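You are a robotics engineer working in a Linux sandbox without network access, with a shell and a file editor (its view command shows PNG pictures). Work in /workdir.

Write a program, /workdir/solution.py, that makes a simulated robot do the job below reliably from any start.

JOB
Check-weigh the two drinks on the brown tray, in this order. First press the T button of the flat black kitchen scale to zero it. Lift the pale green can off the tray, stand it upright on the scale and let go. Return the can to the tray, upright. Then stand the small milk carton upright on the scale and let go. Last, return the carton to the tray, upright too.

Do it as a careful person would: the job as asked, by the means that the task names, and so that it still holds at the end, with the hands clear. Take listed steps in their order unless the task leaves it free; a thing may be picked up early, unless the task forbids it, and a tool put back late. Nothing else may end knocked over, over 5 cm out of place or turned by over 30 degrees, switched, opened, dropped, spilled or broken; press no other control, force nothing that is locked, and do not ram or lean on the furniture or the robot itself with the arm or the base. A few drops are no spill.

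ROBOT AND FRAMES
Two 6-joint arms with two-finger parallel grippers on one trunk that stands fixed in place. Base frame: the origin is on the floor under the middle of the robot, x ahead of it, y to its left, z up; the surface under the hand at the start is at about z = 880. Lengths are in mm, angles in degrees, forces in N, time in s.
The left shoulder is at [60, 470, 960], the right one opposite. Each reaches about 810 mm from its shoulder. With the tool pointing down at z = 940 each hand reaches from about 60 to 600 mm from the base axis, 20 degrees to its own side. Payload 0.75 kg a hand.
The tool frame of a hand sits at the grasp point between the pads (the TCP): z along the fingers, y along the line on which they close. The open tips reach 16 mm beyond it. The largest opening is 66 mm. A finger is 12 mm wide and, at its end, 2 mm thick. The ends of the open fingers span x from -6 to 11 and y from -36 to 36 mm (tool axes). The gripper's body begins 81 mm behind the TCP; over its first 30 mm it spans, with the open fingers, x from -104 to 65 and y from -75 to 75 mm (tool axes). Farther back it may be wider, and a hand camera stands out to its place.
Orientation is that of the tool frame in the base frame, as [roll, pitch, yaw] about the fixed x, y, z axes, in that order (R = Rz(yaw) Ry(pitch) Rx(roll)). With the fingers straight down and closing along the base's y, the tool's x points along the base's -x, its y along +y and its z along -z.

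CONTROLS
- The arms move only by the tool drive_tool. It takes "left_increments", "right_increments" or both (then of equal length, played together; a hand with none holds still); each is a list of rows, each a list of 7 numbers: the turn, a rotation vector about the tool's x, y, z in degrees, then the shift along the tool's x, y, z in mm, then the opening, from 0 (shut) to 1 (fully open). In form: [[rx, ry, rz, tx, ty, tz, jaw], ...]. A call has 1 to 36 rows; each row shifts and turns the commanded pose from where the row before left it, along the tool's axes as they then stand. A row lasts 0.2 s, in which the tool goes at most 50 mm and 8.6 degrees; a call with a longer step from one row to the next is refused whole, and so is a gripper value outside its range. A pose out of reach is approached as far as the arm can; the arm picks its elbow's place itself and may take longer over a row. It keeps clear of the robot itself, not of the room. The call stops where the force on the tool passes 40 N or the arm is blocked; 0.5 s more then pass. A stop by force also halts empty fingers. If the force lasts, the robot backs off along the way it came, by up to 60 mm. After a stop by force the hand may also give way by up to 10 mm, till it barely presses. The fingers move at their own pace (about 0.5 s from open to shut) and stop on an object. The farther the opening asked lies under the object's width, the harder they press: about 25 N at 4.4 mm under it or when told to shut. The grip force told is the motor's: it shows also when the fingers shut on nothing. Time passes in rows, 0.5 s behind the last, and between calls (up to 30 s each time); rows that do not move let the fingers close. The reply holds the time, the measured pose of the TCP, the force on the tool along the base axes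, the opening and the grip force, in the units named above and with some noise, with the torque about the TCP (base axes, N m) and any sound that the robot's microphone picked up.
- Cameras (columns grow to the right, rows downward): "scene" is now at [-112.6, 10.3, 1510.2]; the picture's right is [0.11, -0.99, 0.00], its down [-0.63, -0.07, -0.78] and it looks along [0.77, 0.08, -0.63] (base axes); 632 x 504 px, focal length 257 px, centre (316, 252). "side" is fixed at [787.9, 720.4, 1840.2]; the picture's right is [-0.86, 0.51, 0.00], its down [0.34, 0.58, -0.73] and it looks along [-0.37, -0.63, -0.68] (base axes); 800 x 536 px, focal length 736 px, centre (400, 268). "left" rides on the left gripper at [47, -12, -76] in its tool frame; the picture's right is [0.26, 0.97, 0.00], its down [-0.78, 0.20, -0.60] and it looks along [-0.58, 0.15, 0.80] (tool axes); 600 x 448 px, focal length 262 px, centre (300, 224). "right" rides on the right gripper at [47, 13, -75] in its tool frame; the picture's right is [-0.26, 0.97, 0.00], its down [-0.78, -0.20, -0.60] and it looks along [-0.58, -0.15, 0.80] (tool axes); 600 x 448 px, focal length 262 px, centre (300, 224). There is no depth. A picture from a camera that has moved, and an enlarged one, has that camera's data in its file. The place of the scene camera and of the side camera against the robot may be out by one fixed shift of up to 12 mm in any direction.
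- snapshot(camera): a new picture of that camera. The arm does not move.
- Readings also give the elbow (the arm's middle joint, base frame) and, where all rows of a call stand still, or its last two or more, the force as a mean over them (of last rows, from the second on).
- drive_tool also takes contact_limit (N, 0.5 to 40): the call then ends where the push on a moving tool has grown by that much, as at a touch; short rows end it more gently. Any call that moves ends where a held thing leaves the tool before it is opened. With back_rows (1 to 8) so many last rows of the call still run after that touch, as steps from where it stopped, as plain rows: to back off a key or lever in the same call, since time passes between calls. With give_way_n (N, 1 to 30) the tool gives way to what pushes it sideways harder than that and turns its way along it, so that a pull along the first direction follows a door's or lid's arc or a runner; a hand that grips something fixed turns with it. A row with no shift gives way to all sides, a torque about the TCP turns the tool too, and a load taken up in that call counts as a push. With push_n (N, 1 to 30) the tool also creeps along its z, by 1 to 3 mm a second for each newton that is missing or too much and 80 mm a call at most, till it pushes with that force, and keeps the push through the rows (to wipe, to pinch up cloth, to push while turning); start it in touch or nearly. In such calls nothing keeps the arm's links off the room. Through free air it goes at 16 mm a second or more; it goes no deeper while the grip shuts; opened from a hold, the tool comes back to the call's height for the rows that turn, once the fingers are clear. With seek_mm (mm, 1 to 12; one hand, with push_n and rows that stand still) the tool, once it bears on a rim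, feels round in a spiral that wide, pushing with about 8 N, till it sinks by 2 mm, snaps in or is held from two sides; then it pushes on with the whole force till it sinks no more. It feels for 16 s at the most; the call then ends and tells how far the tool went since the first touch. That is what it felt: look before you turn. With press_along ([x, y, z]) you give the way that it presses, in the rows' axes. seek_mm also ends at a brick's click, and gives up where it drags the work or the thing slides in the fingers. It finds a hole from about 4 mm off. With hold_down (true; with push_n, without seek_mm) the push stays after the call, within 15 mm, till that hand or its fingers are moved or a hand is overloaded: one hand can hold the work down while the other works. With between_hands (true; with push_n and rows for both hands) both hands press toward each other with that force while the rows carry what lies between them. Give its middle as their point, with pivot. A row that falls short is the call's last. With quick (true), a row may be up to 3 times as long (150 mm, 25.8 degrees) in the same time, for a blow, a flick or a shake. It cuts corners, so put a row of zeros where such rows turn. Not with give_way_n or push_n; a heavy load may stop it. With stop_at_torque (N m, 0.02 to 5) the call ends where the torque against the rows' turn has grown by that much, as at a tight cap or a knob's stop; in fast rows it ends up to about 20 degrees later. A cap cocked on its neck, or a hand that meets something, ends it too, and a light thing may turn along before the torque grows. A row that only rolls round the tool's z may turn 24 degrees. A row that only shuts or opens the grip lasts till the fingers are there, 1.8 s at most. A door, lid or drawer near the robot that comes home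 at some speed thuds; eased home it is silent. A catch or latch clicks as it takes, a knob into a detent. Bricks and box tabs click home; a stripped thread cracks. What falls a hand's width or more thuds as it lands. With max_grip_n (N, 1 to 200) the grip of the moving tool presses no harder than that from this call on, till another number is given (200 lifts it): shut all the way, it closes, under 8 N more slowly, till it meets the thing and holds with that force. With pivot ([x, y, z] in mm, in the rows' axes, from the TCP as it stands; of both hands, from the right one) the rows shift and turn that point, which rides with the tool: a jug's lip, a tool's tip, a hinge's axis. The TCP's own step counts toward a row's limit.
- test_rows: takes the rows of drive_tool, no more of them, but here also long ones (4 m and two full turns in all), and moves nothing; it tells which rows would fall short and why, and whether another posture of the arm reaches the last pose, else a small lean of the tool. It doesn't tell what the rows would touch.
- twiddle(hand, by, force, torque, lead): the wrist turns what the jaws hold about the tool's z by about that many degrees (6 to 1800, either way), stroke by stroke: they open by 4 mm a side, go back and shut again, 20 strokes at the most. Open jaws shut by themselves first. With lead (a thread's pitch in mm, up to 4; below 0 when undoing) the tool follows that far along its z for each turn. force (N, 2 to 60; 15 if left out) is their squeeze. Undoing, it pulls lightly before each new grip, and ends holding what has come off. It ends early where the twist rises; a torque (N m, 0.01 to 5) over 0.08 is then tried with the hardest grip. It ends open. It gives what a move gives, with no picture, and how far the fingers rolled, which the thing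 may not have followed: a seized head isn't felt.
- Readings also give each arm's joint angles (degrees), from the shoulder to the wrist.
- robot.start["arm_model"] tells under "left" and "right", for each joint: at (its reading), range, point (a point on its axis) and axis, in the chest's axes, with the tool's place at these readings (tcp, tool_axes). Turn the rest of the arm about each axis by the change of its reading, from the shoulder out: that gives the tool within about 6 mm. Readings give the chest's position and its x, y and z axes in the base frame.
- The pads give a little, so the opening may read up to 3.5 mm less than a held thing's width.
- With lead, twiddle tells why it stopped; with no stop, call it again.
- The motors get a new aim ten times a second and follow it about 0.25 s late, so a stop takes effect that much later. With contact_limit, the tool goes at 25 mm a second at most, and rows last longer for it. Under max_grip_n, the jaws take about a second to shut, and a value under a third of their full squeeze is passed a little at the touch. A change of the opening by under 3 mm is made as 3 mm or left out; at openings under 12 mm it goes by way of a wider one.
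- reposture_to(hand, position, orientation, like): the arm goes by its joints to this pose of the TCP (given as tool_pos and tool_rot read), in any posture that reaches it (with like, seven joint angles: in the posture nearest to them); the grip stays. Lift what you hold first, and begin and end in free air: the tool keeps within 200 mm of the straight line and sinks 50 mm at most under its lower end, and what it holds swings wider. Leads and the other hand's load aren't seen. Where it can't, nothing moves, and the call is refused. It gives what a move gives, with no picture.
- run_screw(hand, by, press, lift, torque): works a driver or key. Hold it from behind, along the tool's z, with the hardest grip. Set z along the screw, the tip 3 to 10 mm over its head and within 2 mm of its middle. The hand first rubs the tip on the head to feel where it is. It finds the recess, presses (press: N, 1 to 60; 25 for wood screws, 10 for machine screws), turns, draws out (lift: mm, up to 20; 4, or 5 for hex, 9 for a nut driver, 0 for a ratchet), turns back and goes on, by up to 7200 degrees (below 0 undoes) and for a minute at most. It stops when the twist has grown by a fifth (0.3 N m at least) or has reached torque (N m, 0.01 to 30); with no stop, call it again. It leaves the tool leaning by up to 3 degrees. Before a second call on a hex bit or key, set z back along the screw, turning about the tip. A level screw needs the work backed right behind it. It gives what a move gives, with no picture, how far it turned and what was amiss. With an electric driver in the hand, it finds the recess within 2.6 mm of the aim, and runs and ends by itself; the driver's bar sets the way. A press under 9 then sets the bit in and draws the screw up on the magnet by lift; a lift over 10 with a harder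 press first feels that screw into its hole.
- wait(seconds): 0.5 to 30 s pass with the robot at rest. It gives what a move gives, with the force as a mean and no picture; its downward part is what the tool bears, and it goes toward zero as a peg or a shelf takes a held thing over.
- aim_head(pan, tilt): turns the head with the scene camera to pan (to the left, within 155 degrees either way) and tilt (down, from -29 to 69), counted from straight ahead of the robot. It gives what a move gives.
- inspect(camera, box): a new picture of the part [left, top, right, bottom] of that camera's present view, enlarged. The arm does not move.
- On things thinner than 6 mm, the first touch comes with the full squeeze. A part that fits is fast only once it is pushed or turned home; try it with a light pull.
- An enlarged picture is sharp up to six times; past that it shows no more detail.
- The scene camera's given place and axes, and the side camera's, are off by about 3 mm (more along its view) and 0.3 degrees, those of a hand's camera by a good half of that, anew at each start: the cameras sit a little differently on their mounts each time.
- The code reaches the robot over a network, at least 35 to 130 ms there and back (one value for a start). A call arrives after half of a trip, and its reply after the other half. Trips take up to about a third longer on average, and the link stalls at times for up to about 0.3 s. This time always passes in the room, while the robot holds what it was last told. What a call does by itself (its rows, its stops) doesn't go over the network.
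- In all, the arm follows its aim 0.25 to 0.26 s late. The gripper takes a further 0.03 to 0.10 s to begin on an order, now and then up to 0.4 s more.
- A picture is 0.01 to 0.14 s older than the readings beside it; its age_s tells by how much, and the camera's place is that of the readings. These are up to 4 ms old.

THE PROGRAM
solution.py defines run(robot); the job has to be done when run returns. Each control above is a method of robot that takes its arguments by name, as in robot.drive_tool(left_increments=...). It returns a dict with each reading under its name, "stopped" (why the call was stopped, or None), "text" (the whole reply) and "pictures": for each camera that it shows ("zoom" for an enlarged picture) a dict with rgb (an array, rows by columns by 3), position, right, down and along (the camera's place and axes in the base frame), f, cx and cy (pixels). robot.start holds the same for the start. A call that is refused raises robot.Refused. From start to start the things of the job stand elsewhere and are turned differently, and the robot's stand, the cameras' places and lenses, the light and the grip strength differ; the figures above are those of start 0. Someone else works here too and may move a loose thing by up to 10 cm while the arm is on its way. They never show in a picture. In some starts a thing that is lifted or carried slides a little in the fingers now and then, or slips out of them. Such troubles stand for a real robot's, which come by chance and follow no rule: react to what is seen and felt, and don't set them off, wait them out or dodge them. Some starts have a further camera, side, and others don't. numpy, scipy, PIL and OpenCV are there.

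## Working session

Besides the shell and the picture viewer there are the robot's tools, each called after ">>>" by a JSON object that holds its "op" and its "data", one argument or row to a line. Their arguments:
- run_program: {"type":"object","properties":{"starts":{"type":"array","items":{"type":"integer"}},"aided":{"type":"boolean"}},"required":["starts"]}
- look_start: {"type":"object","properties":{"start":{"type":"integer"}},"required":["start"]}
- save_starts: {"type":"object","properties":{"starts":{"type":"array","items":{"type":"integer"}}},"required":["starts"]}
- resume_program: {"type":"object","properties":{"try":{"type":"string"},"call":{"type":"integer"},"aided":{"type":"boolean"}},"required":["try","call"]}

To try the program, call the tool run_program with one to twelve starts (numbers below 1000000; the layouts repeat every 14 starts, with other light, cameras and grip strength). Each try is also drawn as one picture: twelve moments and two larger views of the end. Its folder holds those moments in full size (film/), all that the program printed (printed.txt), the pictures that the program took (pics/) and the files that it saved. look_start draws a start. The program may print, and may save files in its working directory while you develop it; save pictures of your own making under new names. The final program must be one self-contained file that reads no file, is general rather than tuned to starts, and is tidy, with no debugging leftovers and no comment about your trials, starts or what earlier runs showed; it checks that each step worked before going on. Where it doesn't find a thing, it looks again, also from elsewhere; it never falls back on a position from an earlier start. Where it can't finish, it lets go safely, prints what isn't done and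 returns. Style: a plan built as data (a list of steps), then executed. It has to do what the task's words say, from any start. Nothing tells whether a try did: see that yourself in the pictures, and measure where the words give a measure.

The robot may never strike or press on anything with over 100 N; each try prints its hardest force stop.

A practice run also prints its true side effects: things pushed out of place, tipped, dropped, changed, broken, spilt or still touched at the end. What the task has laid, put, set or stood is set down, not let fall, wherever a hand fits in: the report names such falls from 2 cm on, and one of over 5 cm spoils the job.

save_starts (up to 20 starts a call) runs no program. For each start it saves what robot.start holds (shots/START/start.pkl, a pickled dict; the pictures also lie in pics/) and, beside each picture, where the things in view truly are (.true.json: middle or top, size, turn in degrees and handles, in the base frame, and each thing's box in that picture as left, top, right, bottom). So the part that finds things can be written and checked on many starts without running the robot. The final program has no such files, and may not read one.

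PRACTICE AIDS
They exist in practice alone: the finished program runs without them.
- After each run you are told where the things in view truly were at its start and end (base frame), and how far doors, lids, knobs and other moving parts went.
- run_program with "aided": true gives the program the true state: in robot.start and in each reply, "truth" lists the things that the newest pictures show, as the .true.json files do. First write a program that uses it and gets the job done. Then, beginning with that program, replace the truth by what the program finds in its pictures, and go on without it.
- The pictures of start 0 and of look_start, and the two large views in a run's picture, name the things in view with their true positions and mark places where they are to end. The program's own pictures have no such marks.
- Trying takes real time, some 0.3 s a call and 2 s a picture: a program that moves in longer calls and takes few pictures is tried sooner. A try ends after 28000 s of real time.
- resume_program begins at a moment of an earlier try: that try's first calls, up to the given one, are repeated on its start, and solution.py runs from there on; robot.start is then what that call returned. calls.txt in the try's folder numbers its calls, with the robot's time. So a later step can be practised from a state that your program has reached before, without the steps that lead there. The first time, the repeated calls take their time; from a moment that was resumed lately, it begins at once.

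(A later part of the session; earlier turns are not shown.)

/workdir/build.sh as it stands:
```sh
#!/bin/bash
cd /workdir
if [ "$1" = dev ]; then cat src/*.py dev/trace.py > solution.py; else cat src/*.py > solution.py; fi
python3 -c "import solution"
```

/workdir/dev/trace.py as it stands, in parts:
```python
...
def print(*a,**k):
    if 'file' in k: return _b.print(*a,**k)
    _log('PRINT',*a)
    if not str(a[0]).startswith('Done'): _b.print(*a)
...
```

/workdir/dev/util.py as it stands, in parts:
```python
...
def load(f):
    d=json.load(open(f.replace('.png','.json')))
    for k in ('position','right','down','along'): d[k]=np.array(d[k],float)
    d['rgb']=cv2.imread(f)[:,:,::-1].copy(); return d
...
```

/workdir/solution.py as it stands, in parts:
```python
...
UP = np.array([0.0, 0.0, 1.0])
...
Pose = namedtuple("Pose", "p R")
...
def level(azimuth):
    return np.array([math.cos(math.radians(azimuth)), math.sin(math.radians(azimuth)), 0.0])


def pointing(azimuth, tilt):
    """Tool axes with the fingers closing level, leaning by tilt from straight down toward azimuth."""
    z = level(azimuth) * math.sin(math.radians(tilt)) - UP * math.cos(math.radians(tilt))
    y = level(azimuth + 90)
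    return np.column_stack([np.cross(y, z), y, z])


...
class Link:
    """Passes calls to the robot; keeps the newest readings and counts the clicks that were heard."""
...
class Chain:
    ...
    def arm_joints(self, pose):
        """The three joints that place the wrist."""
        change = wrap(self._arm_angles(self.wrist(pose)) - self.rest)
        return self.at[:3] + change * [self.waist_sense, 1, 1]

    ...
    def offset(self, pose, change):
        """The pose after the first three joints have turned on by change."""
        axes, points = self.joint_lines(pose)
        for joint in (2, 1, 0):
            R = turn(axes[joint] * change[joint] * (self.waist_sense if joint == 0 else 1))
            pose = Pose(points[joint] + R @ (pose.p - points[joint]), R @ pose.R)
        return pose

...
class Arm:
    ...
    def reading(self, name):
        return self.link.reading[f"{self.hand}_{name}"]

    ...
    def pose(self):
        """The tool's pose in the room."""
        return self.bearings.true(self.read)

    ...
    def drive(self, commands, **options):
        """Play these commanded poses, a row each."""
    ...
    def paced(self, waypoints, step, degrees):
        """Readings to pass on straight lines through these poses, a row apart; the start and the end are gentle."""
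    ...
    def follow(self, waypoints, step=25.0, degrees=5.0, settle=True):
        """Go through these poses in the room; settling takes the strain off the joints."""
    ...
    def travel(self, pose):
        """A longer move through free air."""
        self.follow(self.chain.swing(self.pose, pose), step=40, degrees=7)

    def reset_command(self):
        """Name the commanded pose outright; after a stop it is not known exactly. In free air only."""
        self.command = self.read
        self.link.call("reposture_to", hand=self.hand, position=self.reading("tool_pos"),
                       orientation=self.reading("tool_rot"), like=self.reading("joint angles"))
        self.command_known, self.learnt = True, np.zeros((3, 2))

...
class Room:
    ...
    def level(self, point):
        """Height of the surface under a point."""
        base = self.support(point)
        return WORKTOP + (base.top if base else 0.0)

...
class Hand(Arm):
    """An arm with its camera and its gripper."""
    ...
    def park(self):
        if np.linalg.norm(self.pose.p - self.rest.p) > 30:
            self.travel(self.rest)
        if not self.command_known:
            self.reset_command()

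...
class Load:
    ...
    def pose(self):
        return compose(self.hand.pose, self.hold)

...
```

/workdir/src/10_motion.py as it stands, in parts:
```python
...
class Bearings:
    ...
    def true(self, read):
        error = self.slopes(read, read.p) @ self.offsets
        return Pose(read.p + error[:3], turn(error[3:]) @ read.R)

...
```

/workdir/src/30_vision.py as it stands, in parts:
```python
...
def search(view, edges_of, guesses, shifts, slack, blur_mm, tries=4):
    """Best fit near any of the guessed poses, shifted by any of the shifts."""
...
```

```bash
cd /workdir && grep -v "follow\|same fit" runs/026_start226/trace.txt | cut -c1-210 | sed 's/; the commanded pose.*//; s/(the readings are from.*//' | head -110
```

```text
   12 #12 survey tray [482. 174.] 0 0.61/1.00 | scale [ 478. -194.] 8 0.71/1.00 | carton [484. 255.] 1 0.59/1.00  | can [484. 124.] 0 0.66/1.00 
   12 #12 PRINT Done: find the tray, the scale and the drinks.
   20 #14   sight left carton 0.63 0.85 vs exp [ 0.6 -0.5 -0.2] yaw 0.6 ('off', array([ 0.2, -0.2, -0. ,  1.3, -0. ,  0.2, -2.8,  2.6,  0.6]))
   23 #16   sight left carton 0.66 0.85 vs exp [-0.7  0.9 -0.2] yaw 0.9 ('off', array([ 0.1, -0.1, -0. ,  1.4, -0.1,  0.2, -2.6,  2. ,  0.9]))
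   27 #18   sight left carton 0.64 0.87 vs exp [-0.7 -1.3 -0.3] yaw 0.8 ('off', array([ 0.1, -0. , -0. ,  1.4, -0.3,  0. , -2.7,  2.9,  1.6]))
   34 #23 survey tray [483. 174.] 0 0.61/1.00 | scale [ 478. -194.] 8 0.71/1.00 | carton [484. 255.] 1 0.61/1.00  | can [484. 124.] 0 0.66/1.00 
   34 #23 PRINT Done: take bearings with the left hand.
   37 #25   sight right scale 0.74 0.79 vs exp [ 1.7  0.8 -1.2] yaw 10.4 ('off', array([-0.6, -0.4, -0.2,  2.4, -0.9,  2.5, -4.2, -1.8,  1.8]))
   40 #27   sight right scale 0.74 0.87 vs exp [0.  2.5 0.5] yaw 9.0 ('off', array([-0.6, -0.1, -0. ,  1.5, -1.8,  4.2, -8. , -2.6,  1.5]))
   44 #29   sight right scale 0.73 0.86 vs exp [ 2.9 -2.2 -0.8] yaw 8.0 ('off', array([ -0.3,  -0.1,  -0.1,   1.3,  -2.2,   5. , -10.3,  -2.6,   1.1]))
   50 #34 survey tray [483. 173.] 0 0.61/1.00 | scale [ 479. -194.] 8 0.71/1.00 | carton [484. 255.] 1 0.61/1.00  | can [484. 124.] 0 0.66/1.00 
   50 #34 PRINT Done: take bearings with the right hand.
   54 #36   sight right scale 0.75 0.53 vs exp [-1.7 -1.7 -1.7] yaw 8.8 
   57 #38   sight FAIL scale 0.44 0.29 
   57 #38 PRINT Trying again: the right hand does not see the scale where it was.
   67 #46 survey tray [483. 173.] 0 0.61/1.00 | scale [ 531. -176.] 7 0.70/1.00 | carton [484. 255.] 1 0.61/1.00  | can [484. 124.] 0 0.67/1.00 
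   76 #48   sight right scale 0.74 0.49 vs exp [-1.8 -3.2 -1. ] yaw 8.3 
   79 #50   sight right scale 0.74 0.41 vs exp [-0.   0.3 -0.4] yaw 8.2 
   81 #52   sight right scale 0.77 0.33 vs exp [-0.6 -0.3  0.5] yaw 8.2 
   85 #54     sink z 942.0 f 20.2
   87 #55     sink z 941.4 f 21.8
   88 #56     sink z 941.2 f 23.2
   90 #57     sink z 940.9 f 24.5
   91 #58    !! drive_tool stopped in row 3 (right hand): the force on the tool passed its limit at 40 N 
   91 #58 PRINT Trying again: the right arm was stopped: stopped in row 3 (right hand): the force on the tool passed its limit at 40 N 
  103 #65 survey tray [483. 173.] 0 0.61/1.00 | scale [ 531. -176.] 7 0.70/1.00 | carton [484. 255.] 1 0.61/1.00  | can [484. 124.] 0 0.67/1.00 
  108 #67   sight right scale 0.74 0.54 vs exp [-2.5 -0.9 -2.3] yaw 8.5 
  111 #69   sight right scale 0.70 0.30 vs exp [ 0.4  0.3 -1.9] yaw 8.2 
  113 #71   sight right scale 0.72 0.22 vs exp [-0.5 -0.7  4. ] yaw 7.9 
  117 #73     sink z 942.7 f 21.2
  119 #74     sink z 942.0 f 23.0
  120 #75     sink z 941.6 f 24.3
  122 #76     sink z 941.2 f 26.3
  126 #77 PRINT Trying again: the T button did not click.
  132 #82 survey tray [483. 173.] 0 0.61/1.00 | scale [ 531. -176.] 7 0.70/1.00 | carton [484. 255.] 1 0.61/1.00  | can [484. 124.] 0 0.66/1.00 
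  137 #84   sight right scale 0.74 0.55 vs exp [-1.3 -1.8 -1.3] yaw 8.2 
  140 #86   sight right scale 0.74 0.46 vs exp [-0.9  0.1  0.8] yaw 8.1 
  142 #88   sight right scale 0.75 0.22 vs exp [ 0.2 -0.1  1. ] yaw 7.9 
  146 #90     sink z 935.8 f 14.1
  148 #91     sink z 935.5 f 15.9
  149 #92     sink z 935.3 f 17.9
  151 #93     sink z 935.1 f 19.2
  152 #94     sink z 934.5 f 19.6
  154 #95     sink z 933.7 f 20.9
  156 #96     sink z 932.8 f 20.5
  157 #97     sink z 932.0 f 22.3
  161 #98 PRINT Trying again: the T button did not click.
  167 #103 survey tray [483. 173.] 0 0.61/1.00 | scale [ 531. -176.] 7 0.70/1.00 | carton [484. 255.] 1 0.61/1.00  | can [484. 124.] 0 0.66/1.00 
  172 #105   sight right scale 0.74 0.53 vs exp [-1.3 -4.2 -2. ] yaw 8.2 
  175 #107   sight right scale 0.77 0.45 vs exp [-0.8  0.1  0.9] yaw 8.5 
  177 #109   sight right scale 0.81 0.38 vs exp [-0.4  0.3  0.5] yaw 8.6 
  181 #111     sink z 935.1 f 15.0
  182 #112     sink z 934.8 f 16.4
  184 #113     sink z 934.5 f 17.9
  186 #114     sink z 934.2 f 19.1
  187 #115     sink z 933.9 f 20.5
  189 #116     sink z 933.8 f 21.5
  192 #117 PRINT Trying again: the T button did not click.
  199 #122 survey tray [483. 173.] 0 0.61/1.00 | scale [ 531. -176.] 7 0.70/1.00 | carton [484. 255.] 1 0.61/1.00  | can [484. 124.] 0 0.67/1.00 
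  204 #124   sight right scale 0.73 0.63 vs exp [-2.4  0.9 -2.5] yaw 8.4 
  207 #126   sight right scale 0.72 0.35 vs exp [0.2 0.3 0.2] yaw 8.3 
  209 #127    !! drive_tool stopped in row 5 (right hand): the force on the tool passed its limit at 40 N 
  209 #127 PRINT Trying again: the right arm was stopped: stopped in row 5 (right hand): the force on the tool passed its limit at 40 N 
  220 #134 survey tray [483. 173.] 0 0.61/1.00 | scale [ 531. -176.] 7 0.70/1.00 | carton [484. 255.] 1 0.61/1.00  | can [484. 124.] 0 0.66/1.00 
  225 #136   sight right scale 0.75 0.53 vs exp [-1.  -2.8 -1.5] yaw 8.3 
  228 #138   sight right scale 0.75 0.42 vs exp [-0.7  0.   0.7] yaw 8.2 
  230 #140   sight right scale 0.81 0.33 vs exp [-0.2 -0.2  0.9] yaw 7.9 
  234 #142     sink z 921.2 f 5.8
  236 #143    !! drive_tool heard: click
  236 #143     sink z 919.1 f 8.6
  238 #144     sink z 918.9 f 12.4
  248 #150 survey tray [483. 173.] 0 0.61/1.00 | scale [ 531. -176.] 7 0.70/1.00 | carton [484. 255.] 1 0.61/1.00  | can [484. 124.] 0 0.66/1.00 
  248 #150 PRINT Done: press the T button.
  248 #150 take can right az 42 68
  254 #152   sight right can 0.60 0.77 vs exp [-5.5 -3.9  3.7] yaw 0.2 
  256 #154   sight right can 0.72 0.47 vs exp [ 3.1  0.6 -1.4] yaw -0.1 ('off', array([ -0.5,   0.1,  -0.1,   1.3,  -2.2,   5. , -10.1,  -0.2,   1.9]))
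  259 #156   sight right can 0.80 0.37 vs exp [ 0.3  0.5 -0.2] yaw -0.1 
  259 #156   trim [-57.2   0.8 -24.4] [0.  0.2 0. ] [ 58.  52.   0.  36. -31.  31.  27.]
  266 #158   jaws right 0.5 9 -> 57.6 6.6 at [-0.4 -2.8 -1.3] [0.3 0.  0.2]
  266 #159    inhand can grasp fit 0.64 low 884 lean 0 held 884  w 57.6 6.6 f [ 1.  0. -0.] xy [482. 121.] firm
  271 #165   glance False tray [483. 173.] 0 0.61/1.00 | scale [ 531. -176.] 7 0.70/1.00 | carton [484. 255.] 1 0.61/1.00  | can [484. 124.] 0 0.66/1.00 
  308 #199   glance False tray [483. 173.] 0 0.61/1.00 | scale [ 531. -176.] 7 0.70/1.00 | carton [484. 256.] 1 0.59/1.00  | can [484. 124.] 0 0.66/1.00 
  308 #199 set down [ 529.8 -167.8  898. ] az -5 tcp z 986.9 width 57.6 [ 45.  25.   0.  92. -85.  47. 100.]
  313 #201     sink z 995.9 f 4.7
  314 #202     sink z 993.7 f 4.8
  316 #203     sink z 991.8 f 4.9
  318 #204     sink z 988.9 f 5.0
  319 #205     sink z 987.2 f 5.9
  321 #206     sink z 987.1 f 7.2
  322 #207     sink z 987.0 f 8.0
  324 #208     sink z 985.3 f 9.3
  327 #210   jaws right 1.0 200 -> 65.9 0.0 
  339 #217     low can 0.16 1.00 [335.8  77.9 884. ]
  339 #217 survey tray [483. 173.] 0 0.61/1.00 | scale [ 531. -176.] 7 0.70/1.00 | carton [484. 255.] 1 0.61/1.00  | can [ 533. -166.] 7 0.67/1.00 
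  339 #217 PRINT Done: stand the can on the scale and let go.
  339 #217 take can right az 57 55
  344 #219   sight right can 0.60 0.79 vs exp [-3.4  1.   1.5] yaw 7.5 
  347 #221   sight right can 0.75 0.60 vs exp [ 0.4 -0.6  0.1] yaw 7.4 ('off', array([-0.5,  0.2, -0.1,  1.3, -2.2,  5.1, -9. , -0.3,  2.5]))
  349 #223   sight right can 0.78 0.56 vs exp [-0.1 -0.2 -0.3] yaw 7.4 
  352 #225   trim [-48.4  -0.4 -33.5] [ 0.  -0.  -0.2] [ 25.  18.   0.  87.  48.  37. -69.]
  358 #227   jaws right 0.5 9 -> 58.0 8.3 at [0.  0.4 2. ] [-0.2  0.1 -0.2]
  358 #228    inhand can grasp fit 0.57 low 898 lean 0 held 898  w 58.0 8.3 f [ 0. -2.  0.] xy [ 529. -166.] firm
  362 #233   glance False tray [483. 173.] 0 0.61/1.00 | scale [ 531. -176.] 7 0.70/1.00 | carton [484. 255.] 1 0.61/1.00  | can [ 533. -166.] 7 0.67/1.00 
  394 #265   glance False tray [483. 173.] 0 0.61/1.00 | scale [ 531. -176.] 7 0.70/1.00 | carton [484. 255.] 1 0.61/1.00  | can [ 533. -166.] 7 0.67/1.00 
  394 #265 set down [453.7 107.4 884. ] az 56 tcp z 961.3 width 58.0 [55. 47.  0. 48.  0. 32. -7.]
  399 #267     sink z 964.6 f 5.5
  401 #268     sink z 962.8 f 5.5
  402 #269     sink z 960.6 f 6.3
  404 #270     sink z 960.8 f 7.9
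  407 #272   jaws right 1.0 200 -> 65.9 0.1 
```

View /workdir/runs/026_start226/film.png

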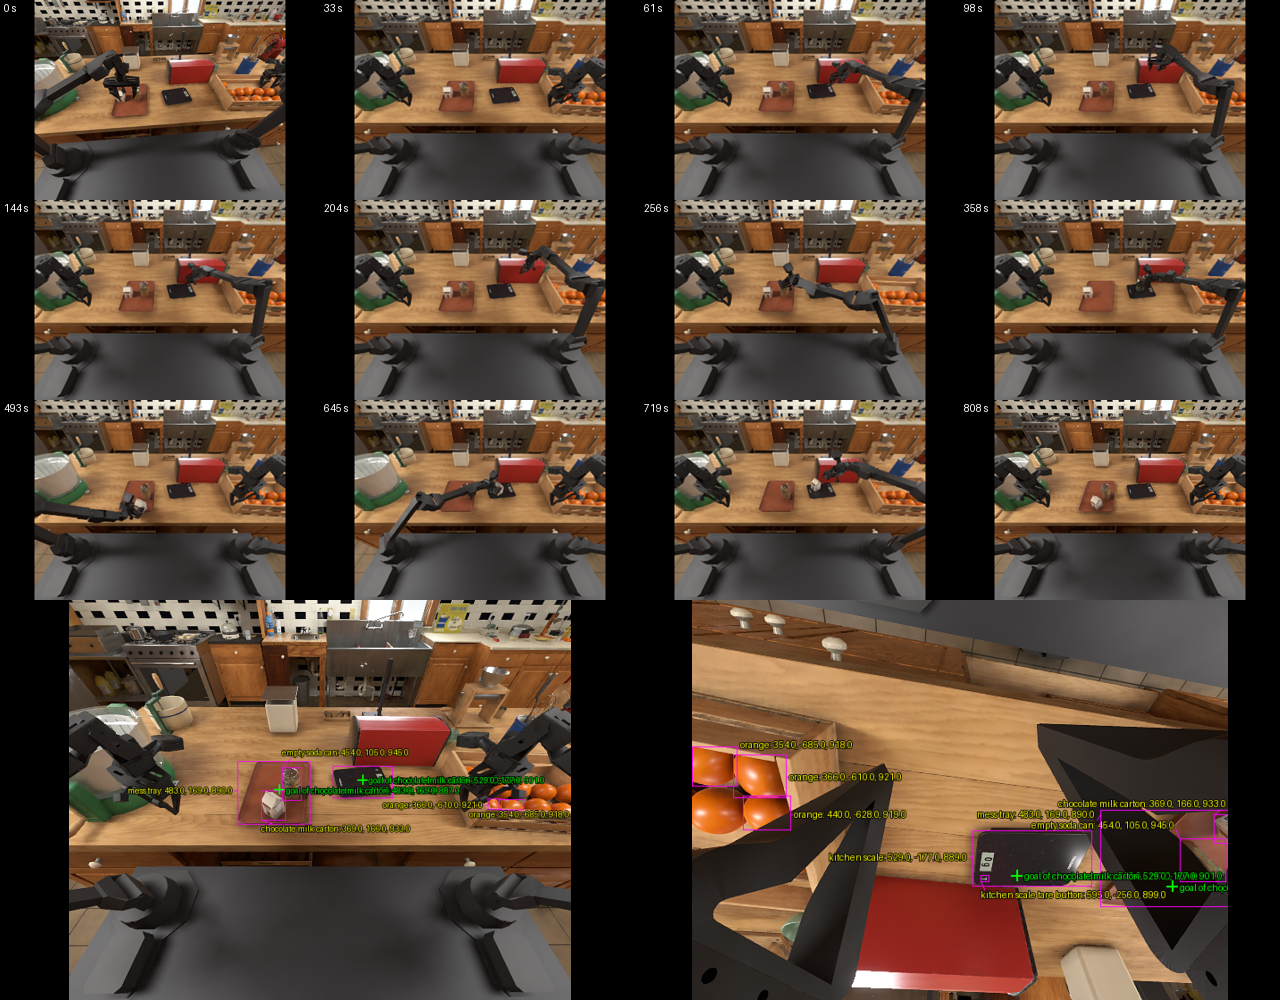

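```bash
cd /workdir && grep -v "follow\|same fit\|sink z\|low c\|glance False" runs/026_start226/trace.txt | cut -c1-200 | sed 's/; the commanded pose.*//; s/(the readings are from.*//; s/the force on the tool passed its limit//' | awk '$1>=420' | head -80
```

```text
  421 #279 survey tray [483. 173.] 0 0.61/1.00 | scale [ 531. -176.] 7 0.70/1.00 | carton [484. 255.] 1 0.60/1.00  | can [455. 110.] 0 0.65/1.00 
  421 #279 PRINT Done: return the can to the tray.
  421 #279 take carton left az 1 62
  426 #281   sight left carton 0.68 0.74 vs exp [-1.3 -0.2  1.4] yaw -1.3 
  428 #283   sight left carton 0.66 0.55 vs exp [-2.   0.8  0.2] yaw -2.6 ('off', array([ 0.2,  0. , -0. ,  1.4, -0.2,  0.2, -2.7,  2. ,  1.8]))
  431 #285   sight left carton 0.65 0.62 vs exp [1.9 1.  0.2] yaw 0.4 
  431 #285   trim [-57.5  -0.8 -33.4] [2.6 0.5 1.4] [ 42.   0.   0. 122. -85.  34. 107.]
  435 #286 PRINT Trying again: a finger has landed on the carton.
  436 #287   jaws left 1.0 200 -> 65.7 0.1 
  444 #292 survey tray [483. 173.] 0 0.61/1.00 | scale [ 531. -176.] 7 0.70/1.00 | carton [490. 253.] -0 0.59/1.00  | can [458. 109.] 0 0.66/1.00 
  444 #292 take carton left az -0 62
  449 #294   sight left carton 0.68 0.79 vs exp [-0.3  0.6  1. ] yaw -1.6 
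  452 #296   sight left carton 0.66 0.60 vs exp [-2.8  0.4  0.8] yaw -4.2 ('off', array([ 0.3,  0.1, -0. ,  1.3, -0.1,  0.3, -2.7,  1.2,  2. ]))
  454 #298   sight left carton 0.63 0.56 vs exp [ 2.   0.8 -0.8] yaw -1.5 
  458 #301   trim [-63.2   1.2 -32.8] [ 2.5 -0.1  0.8] [ 40.   1.   0. 122. -88.  31. 108.]
  464 #303   jaws left 0.5 14 -> 56.8 13.8 at [ 0.2 -2.4  0.9] [ 0.4  0.3 -0. ]
  464 #304    inhand carton grasp fit 0.67 low 884 lean -0 held 884  w 56.8 13.8 f [-5.  4. -0.] xy [489. 255.] firm
  532 #372 set down [ 497.8 -139.7  898. ] az -42 tcp z 949.3 width 56.8 [ 58.  52.   0.  45. -31.  27.  38.]
  546 #381   jaws left 1.0 200 -> 65.9 0.1 
  560 #388 survey tray [485. 172.] -0 0.61/1.00 | scale [ 531. -176.] 7 0.70/1.00 | carton [ 494. -145.] 138 0.58/1.00  | can [458. 109.] -0 0.66/1.00 
  560 #388 PRINT Done: stand the carton on the scale and let go.
  560 #388 take carton left az -42 62
  567 #390   sight left carton 0.64 0.76 vs exp [4.1 2.9 0.7] yaw 138.1 
  570 #392   sight left carton 0.62 0.56 vs exp [-2.1  1.7  0.5] yaw 135.7 ('off', array([ 0.4,  0.1, -0. ,  1.3, -0.1,  0.3, -2.8,  0.7,  2.5]))
  572 #394   sight left carton 0.64 0.57 vs exp [ 0.9 -0.6 -0.1] yaw 137.1 
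  572 #394   trim [-60.4  -0.4 -33.6] [1.  0.6 0.5] [ 58.  50.   0.  38. -21.  33.  26.]
  579 #396   jaws left 0.5 14 -> 56.8 12.4 at [ 0.2 -0.3 -4.3] [ 0.1  0.  -0.3]
  579 #397    inhand carton grasp fit 0.65 low 898 lean -0 held 898  w 56.8 12.4 f [-1.  2.  1.] xy [ 497. -141.] firm
  588 #405    !! drive_tool stopped in row 4 (left hand):  at 40 N 
  588 #406   new route 29 [427.9 238.4 884. ] tilt 61 upright 61
  591 #410    !! drive_tool stopped in row 4 (left hand):  at 40 N 
  591 #411   new route 28 [427.9 238.5 884. ] tilt 61 upright 61
  593 #415    !! drive_tool stopped in row 3 (left hand):  at 40 N 
  593 #416   new route 26 [427.9 238.4 884. ] tilt 61 upright 61
  595 #417    !! drive_tool stopped in row 4 (left hand):  at 40 N 
  595 #418   new route 26 [427.9 238.4 884. ] tilt 61 upright 61
  597 #419    !! drive_tool stopped in row 4 (left hand):  at 40 N 
  597 #420   new route 26 [427.9 238.4 884. ] tilt 61 upright 61
  598 #421    !! drive_tool stopped in row 4 (left hand):  at 40 N 
  598 #422   new route 28 [427.9 238.4 884. ] tilt 61 upright 61
  600 #423    !! drive_tool stopped in row 3 (left hand):  at 40 N 
  602 #425   jaws left 1.0 200 -> 65.9 0.1 
  607 #428   jaws left 0.5 14 -> 56.8 12.6 at
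  607 #429    inhand carton REGRIP fit 0.66 low 898 lean 0 held 898  w 56.8 12.6 f [ 4. -9. -1.] xy [ 487. -132.] firm
  607 #429   new route 28 [427.9 238.4 884. ] tilt 58 upright 58
  609 #430    !! drive_tool stopped in row 3 (left hand):  at 40 N 
  616 #435   jaws left 0.5 14 -> 56.8 12.0 at
  616 #436    inhand carton REGRIP fit 0.64 low 897 lean 1 held 897  w 56.8 12.0 f [ 12. -23.  -0.] xy [ 486. -129.] firm
  616 #436   new route 28 [427.9 238.4 884. ] tilt 59 upright 59
  618 #437    !! drive_tool stopped in row 3 (left hand):  at 40 N 
  627 #442   jaws left 0.5 14 -> 57.0 12.4 at
  627 #443    inhand carton REGRIP fit 0.64 low 898 lean -0 held 898  w 57.0 12.4 f [ 5. -9.  1.] xy [ 486. -129.] POOR
  627 #443   new route 3 [ 497.5 -140.1  898. ] tilt 60 upright 60
  634 #451 set down [ 497.5 -140.1  898. ] az -54 tcp z 966.1 width 57.0 [55. 50.  0. 44.  1. 26.  1.]
  654 #461    !! drive_tool stopped in row 18 (left hand):  at 40 N 
  654 #461 PRINT Trying again: the left arm was stopped: stopped in row 18 (left hand):  at 40 N 
  666 #468 survey tray [485. 172.] -0 0.61/1.00 | scale [ 531. -176.] 7 0.70/1.00 | carton [ 496. -146.] 126 0.60/1.00  | can [458. 109.] -0 0.66/1.00 
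  666 #468 take carton right az 36 40
  671 #470   sight right carton 0.63 0.74 vs exp [-0.6 -0.   0.4] yaw 126.0 
  674 #472   sight right carton 0.64 0.74 vs exp [ 0.4  0.4 -0.7] yaw 126.4 ('off', array([-0.5,  0.2, -0.1,  1.3, -2.2,  5.1, -9.2, -0.3,  2.4]))
  677 #474   sight right carton 0.67 0.70 vs exp [-0.2 -0.3 -0. ] yaw 126.2 
  678 #475   trim [-41.4  -0.9 -50.9] [ 0.1  0.4 -0.2] [36. 12.  0. 91. -1. 39. -6.]
  684 #477   jaws right 0.5 14 -> 56.8 12.1 at [ 1.8 -0.4  3.6] [0.1 0.7 0.1]
  684 #478    inhand carton grasp fit 0.66 low 898 lean 0 held 898  w 56.8 12.1 f [-3. -2. -0.] xy [ 496. -146.] firm
  693 #490 set down [ 553.4 -132.4  898. ] az 34 tcp z 949.8 width 56.8 [34. 25.  0. 82. -0. 35. -6.]
  702 #495   jaws right 1.0 200 -> 65.9 0.1 
  715 #502 survey tray [485. 172.] -0 0.61/1.00 | scale [ 531. -176.] 7 0.70/1.00 | carton [ 554. -134.] 123 0.59/1.00  | can [458. 109.] -0 0.66/1.00 
  715 #502 take carton right az 33 48
  719 #504   sight right carton 0.64 0.74 vs exp [-0.4 -0.7  0.4] yaw 123.6 
  722 #506   sight right carton 0.65 0.62 vs exp [ 0.3  0.1 -0.5] yaw 123.7 ('off', array([-0.6,  0.2, -0.1,  1.2, -2.2,  5. , -9.5,  0.3,  2.4]))
  725 #508   sight right carton 0.67 0.63 vs exp [0.1 0.3 0.2] yaw 123.7 
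  725 #508   trim [-50.4  -0.5 -45. ] [ 0.3  0.1 -0. ] [34. 19.  0. 84. -2. 31. -5.]
  732 #510   jaws right 0.5 14 -> 56.8 13.1 at [ 2.1 -1.4  2.2] [0.4 0.3 0.3]
  732 #511    inhand carton grasp fit 0.69 low 898 lean -0 held 898  w 56.8 13.1 f [ 2. -0. -0.] xy [ 554. -134.] firm
  779 #559 set down [369.5 172.4 884. ] az 52 tcp z 936.3 width 56.8 [ 67.  47.   0.  46. -18.  43.  18.]
  793 #567   jaws right 1.0 200 -> 65.9 0.1 
  807 #574 survey tray [485. 172.] -0 0.61/1.00 | scale [ 531. -176.] 7 0.70/1.00 | carton [372. 171.] 141 0.61/1.00  | can [458. 109.] -0 0.65/1.00 
  807 #574 PRINT Done: return the carton to the tray.
  807 #574 PRINT Done: check that both drinks stand on the tray.
```

```bash
cd /workdir && python3 - <<'E'
import json,glob,numpy as np
for s in (2,6,0):
    T={}
    for f in glob.glob(f'shots/{s}/pics/000*.true.json'):
        for t in json.load(open(f))['things']: T[t['name']+str(np.round(t['centre'][:2]))]=t
    print('layout',s)
    for n,t in T.items():
        c=t['centre']
        if c[0]<950 and abs(c[1])<900 and c[2]>870 and 'orange[' not in n: print('  ',t['name'],np.round(c),t.get('size'),t.get('yaw'),t['foot_top_z'])
E
```

```text
layout 2Traceback (most recent call last):
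  File "<stdin>", line 9, in <module>
KeyError: 'foot_top_z'
```

```bash
cd /workdir && awk '$1>=579 && $1<=654' runs/026_start226/trace.txt | grep -v "glance\|new route" | cut -c1-200 | sed 's/; the commanded pose.*//; s/(the readings are from.*//; s/the force on the tool passed its limit//' | head -40
```

```text
  579 #396   jaws left 0.5 14 -> 56.8 12.4 at [ 0.2 -0.3 -4.3] [ 0.1  0.  -0.3]
  579 #397    inhand carton grasp fit 0.65 low 898 lean -0 held 898  w 56.8 12.4 f [-1.  2.  1.] xy [ 497. -141.] firm
  582 #398      follow l J0.5 out 569 dq [ 0.  -0.7 -1.5] err q [0.03, 0.7, -0.08] cmd [-0.03, -3.56, 0.65] err [ -1.    1.  -11.1] learnt [-0.93, -1.28]
  583 #399      follow l J0.5 out 570 dq [ 0.  -0.5 -1.4] err q [-0.01, 0.27, 0.97] cmd [-0.03, -4.04, 0.72] err [ -1.2   2.6 -11.9] learnt [-1.14, -1.28]
  585 #400      follow l J0.5 out 570 dq [ 0.  -0.5 -1.5] err q [0.01, 0.28, -0.18] cmd [-0.03, -4.25, 0.24] err [-0.7  1.3 -5.1] learnt [-1.37, -1.28]
  586 #401      follow l J0.5 out 572 dq [0.8 0.8 0.3] err q [0.13, -0.32, -0.34] cmd [0.17, -1.59, -0.08] err [-1.3  0.3  4.2] learnt [-1.37, -1.02]
  586 #402    inhand carton same fit 0.65 low 917 lean -0 held 917  w 56.8 11.9 f [-9. 18.  1.] xy [ 493. -144.] firm
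  586 #404     low can 0.59 0.13 [336.9  79.6 884. ]
  588 #405    !! drive_tool stopped in row 4 (left hand):  at 40 N 
  588 #406    inhand carton same fit 0.66 low 917 lean 1 held 917  w 56.8 11.8 f [-14.  26.  -4.] xy [ 491. -141.] firm
  588 #407    inhand carton same fit 0.65 low 917 lean 1 held 917  w 56.8 11.8 f [-14.  26.  -4.] xy [ 491. -141.] firm
  588 #409     low can 0.56 0.14 [336.8  79.7 884. ]
  591 #410    !! drive_tool stopped in row 4 (left hand):  at 40 N 
  591 #411    inhand carton same fit 0.66 low 913 lean 1 held 913  w 56.8 12.3 f [-8. 18. -4.] xy [ 491. -138.] firm
  591 #412    inhand carton same fit 0.67 low 913 lean 1 held 913  w 56.8 12.3 f [-8. 18. -4.] xy [ 491. -138.] firm
  591 #414     low can 0.57 0.13 [337.1  79.6 884. ]
  593 #415    !! drive_tool stopped in row 3 (left hand):  at 40 N 
  593 #416    inhand carton same fit 0.65 low 904 lean 2 held 904  w 56.8 12.4 f [-12.  23.  -4.] xy [ 489. -135.] firm
  595 #417    !! drive_tool stopped in row 4 (left hand):  at 40 N 
  595 #418    inhand carton same fit 0.65 low 905 lean 2 held 905  w 56.8 12.3 f [ 2. -5.  2.] xy [ 489. -135.] firm
  597 #419    !! drive_tool stopped in row 4 (left hand):  at 40 N 
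  597 #420    inhand carton same fit 0.67 low 903 lean 2 held 903  w 56.8 12.7 f [-5. 10. -2.] xy [ 488. -134.] firm
  598 #421    !! drive_tool stopped in row 4 (left hand):  at 40 N 
  598 #422    inhand carton same fit 0.65 low 903 lean 2 held 903  w 56.8 12.1 f [-0.  3. -1.] xy [ 488. -133.] firm
  600 #423    !! drive_tool stopped in row 3 (left hand):  at 40 N 
  600 #424    inhand carton same fit 0.65 low 898 lean 3 held 899  w 56.8 12.2 f [-3.  9. -2.] xy [ 486. -132.] firm
  602 #425   jaws left 1.0 200 -> 65.9 0.1 
  605 #427      follow l J1.0 out 566 dq [0.1 0.4 0.3] err q [-0.0, -0.47, 0.72] cmd [-0.09, -2.19, 0.74] err [-0.2  1.5  1.2] learnt [-1.37, -0.64]
  607 #428   jaws left 0.5 14 -> 56.8 12.6 at
  607 #429    inhand carton REGRIP fit 0.66 low 898 lean 0 held 898  w 56.8 12.6 f [ 4. -9. -1.] xy [ 487. -132.] firm
  609 #430    !! drive_tool stopped in row 3 (left hand):  at 40 N 
  609 #431    inhand carton same fit 0.66 low 898 lean 1 held 898  w 56.8 13.0 f [ 1.  2. -0.] xy [ 486. -129.] firm
  614 #434      follow l J1.0 out 564 dq [-0.1  0.4 -0.2] err q [-0.03, -0.34, 0.3] cmd [-0.09, -2.01, 0.5] err [0.3 0.3 3. ] learnt [-1.37, -0.37]
  616 #435   jaws left 0.5 14 -> 56.8 12.0 at
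  616 #436    inhand carton REGRIP fit 0.64 low 897 lean 1 held 897  w 56.8 12.0 f [ 12. -23.  -0.] xy [ 486. -129.] firm
  618 #437    !! drive_tool stopped in row 3 (left hand):  at 40 N 
  618 #438    inhand carton same fit 0.65 low 900 lean 0 held 900  w 56.8 12.5 f [-1.  3. -1.] xy [ 486. -128.] firm
  624 #441      follow l J1.0 out 562 dq [0.1 0.2 1. ] err q [0.01, -1.36, 0.4] cmd [-0.08, -1.87, 0.38] err [-0.8 -0.9 15.5] learnt [-1.37, 0.11]
  627 #442   jaws left 0.5 14 -> 57.0 12.4 at
  627 #443    inhand carton REGRIP fit 0.64 low 898 lean -0 held 898  w 57.0 12.4 f [ 5. -9.  1.] xy [ 486. -129.] POOR
```

```bash
cd /workdir && python3 - <<'E'
import json,glob,numpy as np
for s in (2,6,0):
    T={}
    for f in glob.glob(f'shots/{s}/pics/000*.true.json'):
        for t in json.load(open(f))['things']:
            if 'centre' in t: T[t['name']+str(np.round(t['centre'][:2]))]=t
    print('layout',s)
    for n,t in T.items():
        c=t['centre']
        if c[0]<950 and abs(c[1])<900 and c[2]>870 and 'orange[' not in n: print('  ',t['name'],np.round(c),t.get('size'),t.get('yaw'),t.get('foot_top_z'))
E
```

```text
layout 2
   kitchen scale tare button [ 543. -273.  899.] None None None
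   empty soda can [480. 120. 945.] [66.0, 66.0, 122.0] -90.0 [884.0, 1006.0]
   kitchen scale [ 477. -195.  889.] [170.0, 220.0, 18.0] 8.0 [880.0, 898.0]
   mess tray [480. 170. 890.] [350.0, 250.0, 20.0] 0.0 [880.0, 900.0]
   chocolate milk carton [480. 250. 933.] [57.0, 57.0, 98.0] -90.0 [884.0, 982.0]
   orange crate [ 440. -770.  935.] [460.0, 320.0, 110.0] -94.0 [880.0, 990.0]
layout 6
   kitchen scale tare button [ 386. -205.  899.] None None None
   empty soda can [530. 120. 945.] [66.0, 66.0, 122.0] -90.0 [884.0, 1006.0]
   kitchen scale [ 483. -172.  889.] [170.0, 220.0, 18.0] -104.0 [880.0, 898.0]
   mess tray [530. 170. 890.] [350.0, 250.0, 20.0] 0.0 [880.0, 900.0]
   chocolate milk carton [530. 250. 933.] [57.0, 57.0, 98.0] -90.0 [884.0, 982.0]
layout 0
   kitchen scale tare button [ 359. -286.  899.] None None None
   empty soda can [480.  70. 945.] [66.0, 66.0, 122.0] -90.0 [884.0, 1006.0]
   kitchen scale [ 375. -185.  889.] [170.0, 220.0, 18.0] -42.0 [880.0, 898.0]
   mess tray [480. 120. 890.] [350.0, 250.0, 20.0] 0.0 [880.0, 900.0]
   chocolate milk carton [480. 200. 933.] [57.0, 57.0, 98.0] -90.0 [884.0, 982.0]
```

```bash
cd /workdir && cat > dev/t33.py <<'E'
import re,glob,sys,numpy as np
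for d in sorted(sum((glob.glob(a) for a in sys.argv[1:]),[])):
    best={}; out=None; lag={}
    for l in open(d+'/trace.txt'):
        m=re.search(r'follow (\w) J\S+ out (\d+) dq \[([^\]]*)\].*learnt \[([^\]]*)\]',l)
        if m: h,out,dq=m[1],int(m[2]),np.array(m[3].split(),float); lag[h]=min(lag.get(h,0),float(m[4].split(',')[0]))
        m=re.search(r'inhand (\w+) same.* f \[([^\]]*)\]',l)
        if m:
            f=np.linalg.norm(np.array(m[2].split(),float)); k=h+('in' if dq[2]>0 else 'out')
            if f>best.get(k,(0,))[0]: best[k]=(round(f),out)
    print(d[-8:],' '.join('%s %d@%d'%(k,*v) for k,v in sorted(best.items())),lag)
E
python3 dev/t33.py 'runs/024_*' 'runs/026_*'; python3 - <<'E'
import json,glob,numpy as np
fs=sorted(glob.glob('/workdir/runs/026_start226/pics/*_right.json'))[4:24]
print([(f[-14:-11],round(np.degrees(np.arccos(-json.load(open(f))['along'][2])))) for f in fs])
E
```

```text
start211 lin 31@528 lout 32@548 rout 30@557 {'r': -0.81, 'l': -1.01}
start212 lin 19@306 lout 28@555 rin 35@564 rout 32@563 {'r': -0.81, 'l': -0.96}
start213 lin 33@569 lout 29@568 rin 28@505 rout 27@523 {'r': -1.06, 'l': -1.02}
start214 lin 32@529 lout 30@558 rin 34@553 rout 31@555 {'r': -1.12, 'l': -0.9}
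start215 lin 31@529 lout 29@546 rin 30@537 rout 28@551 {'r': -0.88, 'l': -0.85}
start216 lin 18@304 lout 30@572 rout 28@548 {'r': -0.7, 'l': -1.03}
start217 lin 18@384 lout 29@572 rin 25@488 rout 27@534 {'r': -1.12, 'l': -0.91}
start218 lin 31@539 lout 28@549 {'r': -0.62, 'l': -0.84}
start219 lin 21@432 lout 11@454 rin 30@534 rout 29@542 {'r': -0.59, 'l': -0.91}
start220 lin 29@508 lout 26@523 {'r': -0.12, 'l': -1.0}
start221 lin 32@542 lout 31@566 rin 15@559 rout 31@558 {'r': -0.77, 'l': -0.72}
start222 lin 33@555 lout 32@573 rout 27@556 {'r': -0.67, 'l': -0.85}
start223 lin 22@444 lout 19@424 rin 27@505 rout 28@530 {'r': -0.96, 'l': -0.73}
start224 lin 26@512 lout 25@543 rin 28@535 rout 29@543 {'r': -0.92, 'l': -0.94}
start225 lin 30@520 lout 30@551 rin 26@555 rout 31@554 {'r': -0.92, 'l': -0.96}
start226 lin 30@572 lout 33@569 rin 27@561 rout 31@560 {'r': -0.86, 'l': -1.37}
start227 lin 33@538 lout 30@553 rin 28@500 rout 27@521 {'r': -1.0, 'l': -0.81}
start228 lin 26@527 lout 25@541 rin 31@548 rout 29@550 {'r': -0.85, 'l': -0.99}
start229 lin 33@538 lout 28@543 rin 30@539 rout 29@553 {'r': -0.86, 'l': -1.06}
start230 lin 21@481 lout 31@576 rin 27@526 rout 27@547 {'r': -0.98, 'l': -1.01}
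start231 lin 20@374 lout 29@568 rin 26@501 rout 29@528 {'r': -1.11, 'l': -1.07}
start232 lin 29@536 lout 29@539 {'r': -0.55, 'l': -1.14}
start233 lin 21@444 lout 19@421 rin 26@497 rout 26@533 {'r': -1.03, 'l': -0.98}
start234 lin 29@509 lout 29@526 {'r': -0.48, 'l': -1.12}
[('044', 52), ('046', 52), ('059', 53), ('061', 53), ('064', 54), ('083', 50), ('085', 51), ('087', 53), ('104', 59), ('106', 60), ('108', 60), ('129', 62), ('131', 62), ('133', 62), ('151', 59), ('153', 60), ('164', 60), ('167', 60), ('169', 61), ('182', 84)]
```

```bash
cd /workdir && cat > dev/exp1.py <<'E'

def run(robot):
    link=Link(robot); h=Hand(link,'left'); h.park(); ch=h.chain
    az=-54; R=pointing(az+10,62)
    def at(stretch):
        dz=110.0
        return Pose(ch.shoulder+math.sqrt(stretch**2-dz**2)*level(az)+dz*UP+R[:,2]*ch.hand,R)
    def move(target,slow,ramp,learnt):
        h.learnt=np.zeros((3,2)); h.learnt[1,0]=learnt
        path=h.paced([target],7/slow,3/slow)
        joints=[ch.arm_joints(r) for r in path]; sense=np.sign(joints[-1]-joints[0])*(np.abs(joints[-1]-joints[0])>0.04)
        now=ch.arm_joints(h.command)-joints[0]; cmds=[]
        for r in path[1:]:
            lags=h.lags(r); want=lags.mean(1)+sense*(lags[:,1]-lags[:,0])/2
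            now=now+np.clip(want-now,-ramp,ramp); cmds.append(ch.offset(r,now))
        try: h.drive(cmds+[cmds[-1]]*2)
        except Setback as e: return 'STOP'+str(e).split('row')[1][:3]
        return '%.0f/%.0f'%(np.linalg.norm(h.reading('ft_force')),h.pose.p[2]-target.p[2])
    def alternate(target):
        q0=ch.arm_joints(h.read); q1=ch.arm_joints(target); cmds=[]; n=6; base=h.read; out=[]
        try:
            for k in range(1,n+1):
                lags=h.lags(base); m=lags.mean(1); hw=(lags[:,1]-lags[:,0])/2; d=(q1-q0)
                a=d*[k/n,k/n,(k-1)/n]; b=d*k/n
                c1=ch.offset(base,a+m+[0,-hw[1],0]); c2=ch.offset(base,b+m+[0,0,hw[2]])
                cmds+=[c1,c1,c1,c2,c2,c2]
            h.drive(cmds)
        except Setback as e: return 'STOP'+str(e).split('row')[1][:3]
        return '%.0f/%.0f'%(np.linalg.norm(h.reading('ft_force')),h.pose.p[2]-target.p[2])
    h.travel(at(540))
    methods={'now':lambda t:move(t,1,99,-0.9),'now-1.4':lambda t:move(t,1,99,-1.4),'now0':lambda t:move(t,1,99,0),'ramp':lambda t:move(t,1,0.4,-0.9),'slow3':lambda t:move(t,3,99,-0.9),'slow3ramp':lambda t:move(t,3,0.3,-0.9),'alt':alternate}
    for s in (580,590,598,604):
        line=[]
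        for name,m in methods.items():
            try:
                h.learnt=np.zeros((3,2)); h.follow([at(s)],step=5,degrees=2,settle=False)
            except Setback: line.append('(outstop)')
            line.append('%s %s'%(name,m(at(s-18))))
            if 'STOP' in line[-1]:
                try: h.reset_command()
                except robot.Refused as e: line.append('refused')
        print(s,'bend %.0f'%ch.arm_joints(at(s))[2],' | '.join(line))
E
./build.sh && cat dev/exp1.py >> solution.py
```

```text
(no output)
```

>>> {"op": "run_program", "data": {
  "starts": [226,213],
  "aided": true
}}

```text
start 226: the program ran to its end; ended at 240 s after 67 calls; force stops 8, the hardest at 40 N; side effects: soda can tipped; picture: runs/027_start226/film.png
truly, at the start (base frame, mm): kitchen scale tare button middle [543.0, -273.0, 899.0], slid to -0.0 (shut 0.0, open 2.0); empty soda can middle [480.0, 120.0, 945.0], turned -90.0 degrees; kitchen scale middle [477.0, -195.0, 889.0], turned 8.0 degrees; mess tray middle [480.0, 170.0, 890.0], turned 0.0 degrees; chocolate milk carton middle [480.0, 250.0, 933.0], turned -90.0 degrees; orange middle [354.0, -685.0, 918.0], turned -39.0 degrees; orange middle [356.0, -782.0, 920.0], turned -171.0 degrees; orange middle [366.0, -610.0, 921.0], turned -101.0 degrees; orange middle [451.0, -708.0, 919.0], turned 135.0 degrees; orange crate middle [440.0, -770.0, 935.0], turned -94.0 degrees; orange middle [335.0, -854.0, 919.0], turned 124.0 degrees; orange middle [453.0, -780.0, 920.0], turned 53.0 degrees; orange middle [440.0, -628.0, 919.0], turned -52.0 degrees; orange middle [440.0, -865.0, 920.0], turned -141.0 degrees; orange middle [340.0, -941.0, 921.0], turned -107.0 degrees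; orange middle [542.0, -617.0, 921.0], turned 125.0 degrees
truly, at the end (base frame, mm): kitchen scale tare button middle [543.0, -273.0, 899.0], slid to -0.0 (shut 0.0, open 2.0); empty soda can middle [575.0, 138.0, 917.0], turned -127.0 degrees; kitchen scale middle [477.0, -195.0, 889.0], turned 8.0 degrees; mess tray middle [480.0, 170.0, 890.0], turned 0.0 degrees; chocolate milk carton middle [480.0, 250.0, 933.0], turned -90.0 degrees; orange middle [354.0, -685.0, 918.0], turned -39.0 degrees; orange middle [356.0, -782.0, 920.0], turned -171.0 degrees; orange middle [366.0, -610.0, 921.0], turned -101.0 degrees; orange middle [451.0, -708.0, 919.0], turned 135.0 degrees; orange crate middle [440.0, -770.0, 935.0], turned -94.0 degrees; orange middle [335.0, -854.0, 919.0], turned 124.0 degrees; orange middle [453.0, -780.0, 920.0], turned 53.0 degrees; orange middle [440.0, -628.0, 919.0], turned -52.0 degrees; orange middle [440.0, -865.0, 920.0], turned -141.0 degrees; orange middle [340.0, -941.0, 921.0], turned -107.0 degrees; orange middle [542.0, -617.0, 921.0], turned 125.0 degrees
truly, parts that move: kitchen scale tare button slides from 0 (shut) to 2 (open) mm: -0 at the start, -0 to -0 on the way, -0 at the end
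580 bend 45 now 30/-2 | now-1.4 30/4 | now0 30/-14 | ramp 25/-3 | slow3 31/-2 | slow3ramp 30/-2 | alt 6/-21
590 bend 38 now 33/-3 | now-1.4 33/2 | now0 33/-15 | ramp 33/-5 | slow3 33/-5 | slow3ramp 32/-4 | alt 22/-30
598 bend 30 now 36/-5 | now-1.4 35/2 | now0 36/-16 | ramp STOP 6  | slow3 STOP 7  | slow3ramp STOP 6  | alt 25/-37
604 bend 20 now STOP 10 | now-1.4 38/2 | now0 STOP 9  | ramp 37/-4 | slow3 STOP 19 | slow3ramp STOP 21 | alt STOP 27

start 213: the program ran to its end; ended at 212 s after 72 calls; force stops 13, the hardest at 40 N; side effects: soda can tipped; empty soda can was let fall 2 cm into its place; picture: runs/027_start213/film.png
truly, at the start (base frame, mm): kitchen scale tare button middle [463.0, -124.0, 899.0], slid to -0.0 (shut 0.0, open 2.0); empty soda can middle [480.0, 20.0, 945.0], turned -90.0 degrees; kitchen scale middle [384.0, -189.0, 889.0], turned 97.0 degrees; mess tray middle [480.0, 70.0, 890.0], turned 0.0 degrees; chocolate milk carton middle [480.0, 150.0, 933.0], turned -90.0 degrees
truly, at the end (base frame, mm): kitchen scale tare button middle [463.0, -124.0, 899.0], slid to -0.0 (shut 0.0, open 2.0); empty soda can middle [540.0, -130.0, 913.0], turned -138.0 degrees; kitchen scale middle [384.0, -189.0, 889.0], turned 97.0 degrees; mess tray middle [473.0, 60.0, 890.0], turned -2.0 degrees; chocolate milk carton middle [476.0, 141.0, 933.0], turned -92.0 degrees; bread bin middle [769.0, -450.0, 972.0], turned 90.0 degrees
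truly, parts that move: kitchen scale tare button slides from 0 (shut) to 2 (open) mm: -0 at the start, -0 to -0 on the way, -0 at the end; bread bin lid turns from 0 (shut) to 78 (open) degrees: -0 at the start, -0 to -0 on the way, -0 at the end
580 bend 45 now 30/-3 | now-1.4 21/4 | now0 31/-13 | ramp 29/-3 | slow3 31/-3 | slow3ramp 30/-3 | alt 22/-25
590 bend 37 now 34/-3 | now-1.4 33/4 | now0 34/-14 | ramp 33/-2 | slow3 34/-4 | slow3ramp 33/-3 | alt 22/-34
598 bend 30 now STOP 6  | now-1.4 STOP 6  | now0 STOP 5  | ramp STOP 5  | slow3 STOP 4  | slow3ramp STOP 5  | alt 20/-36
604 bend 20 now STOP 6  | now-1.4 STOP 10 | now0 STOP 4  | ramp STOP 8  | slow3 STOP 13 | slow3ramp STOP 12 | alt STOP 25
```

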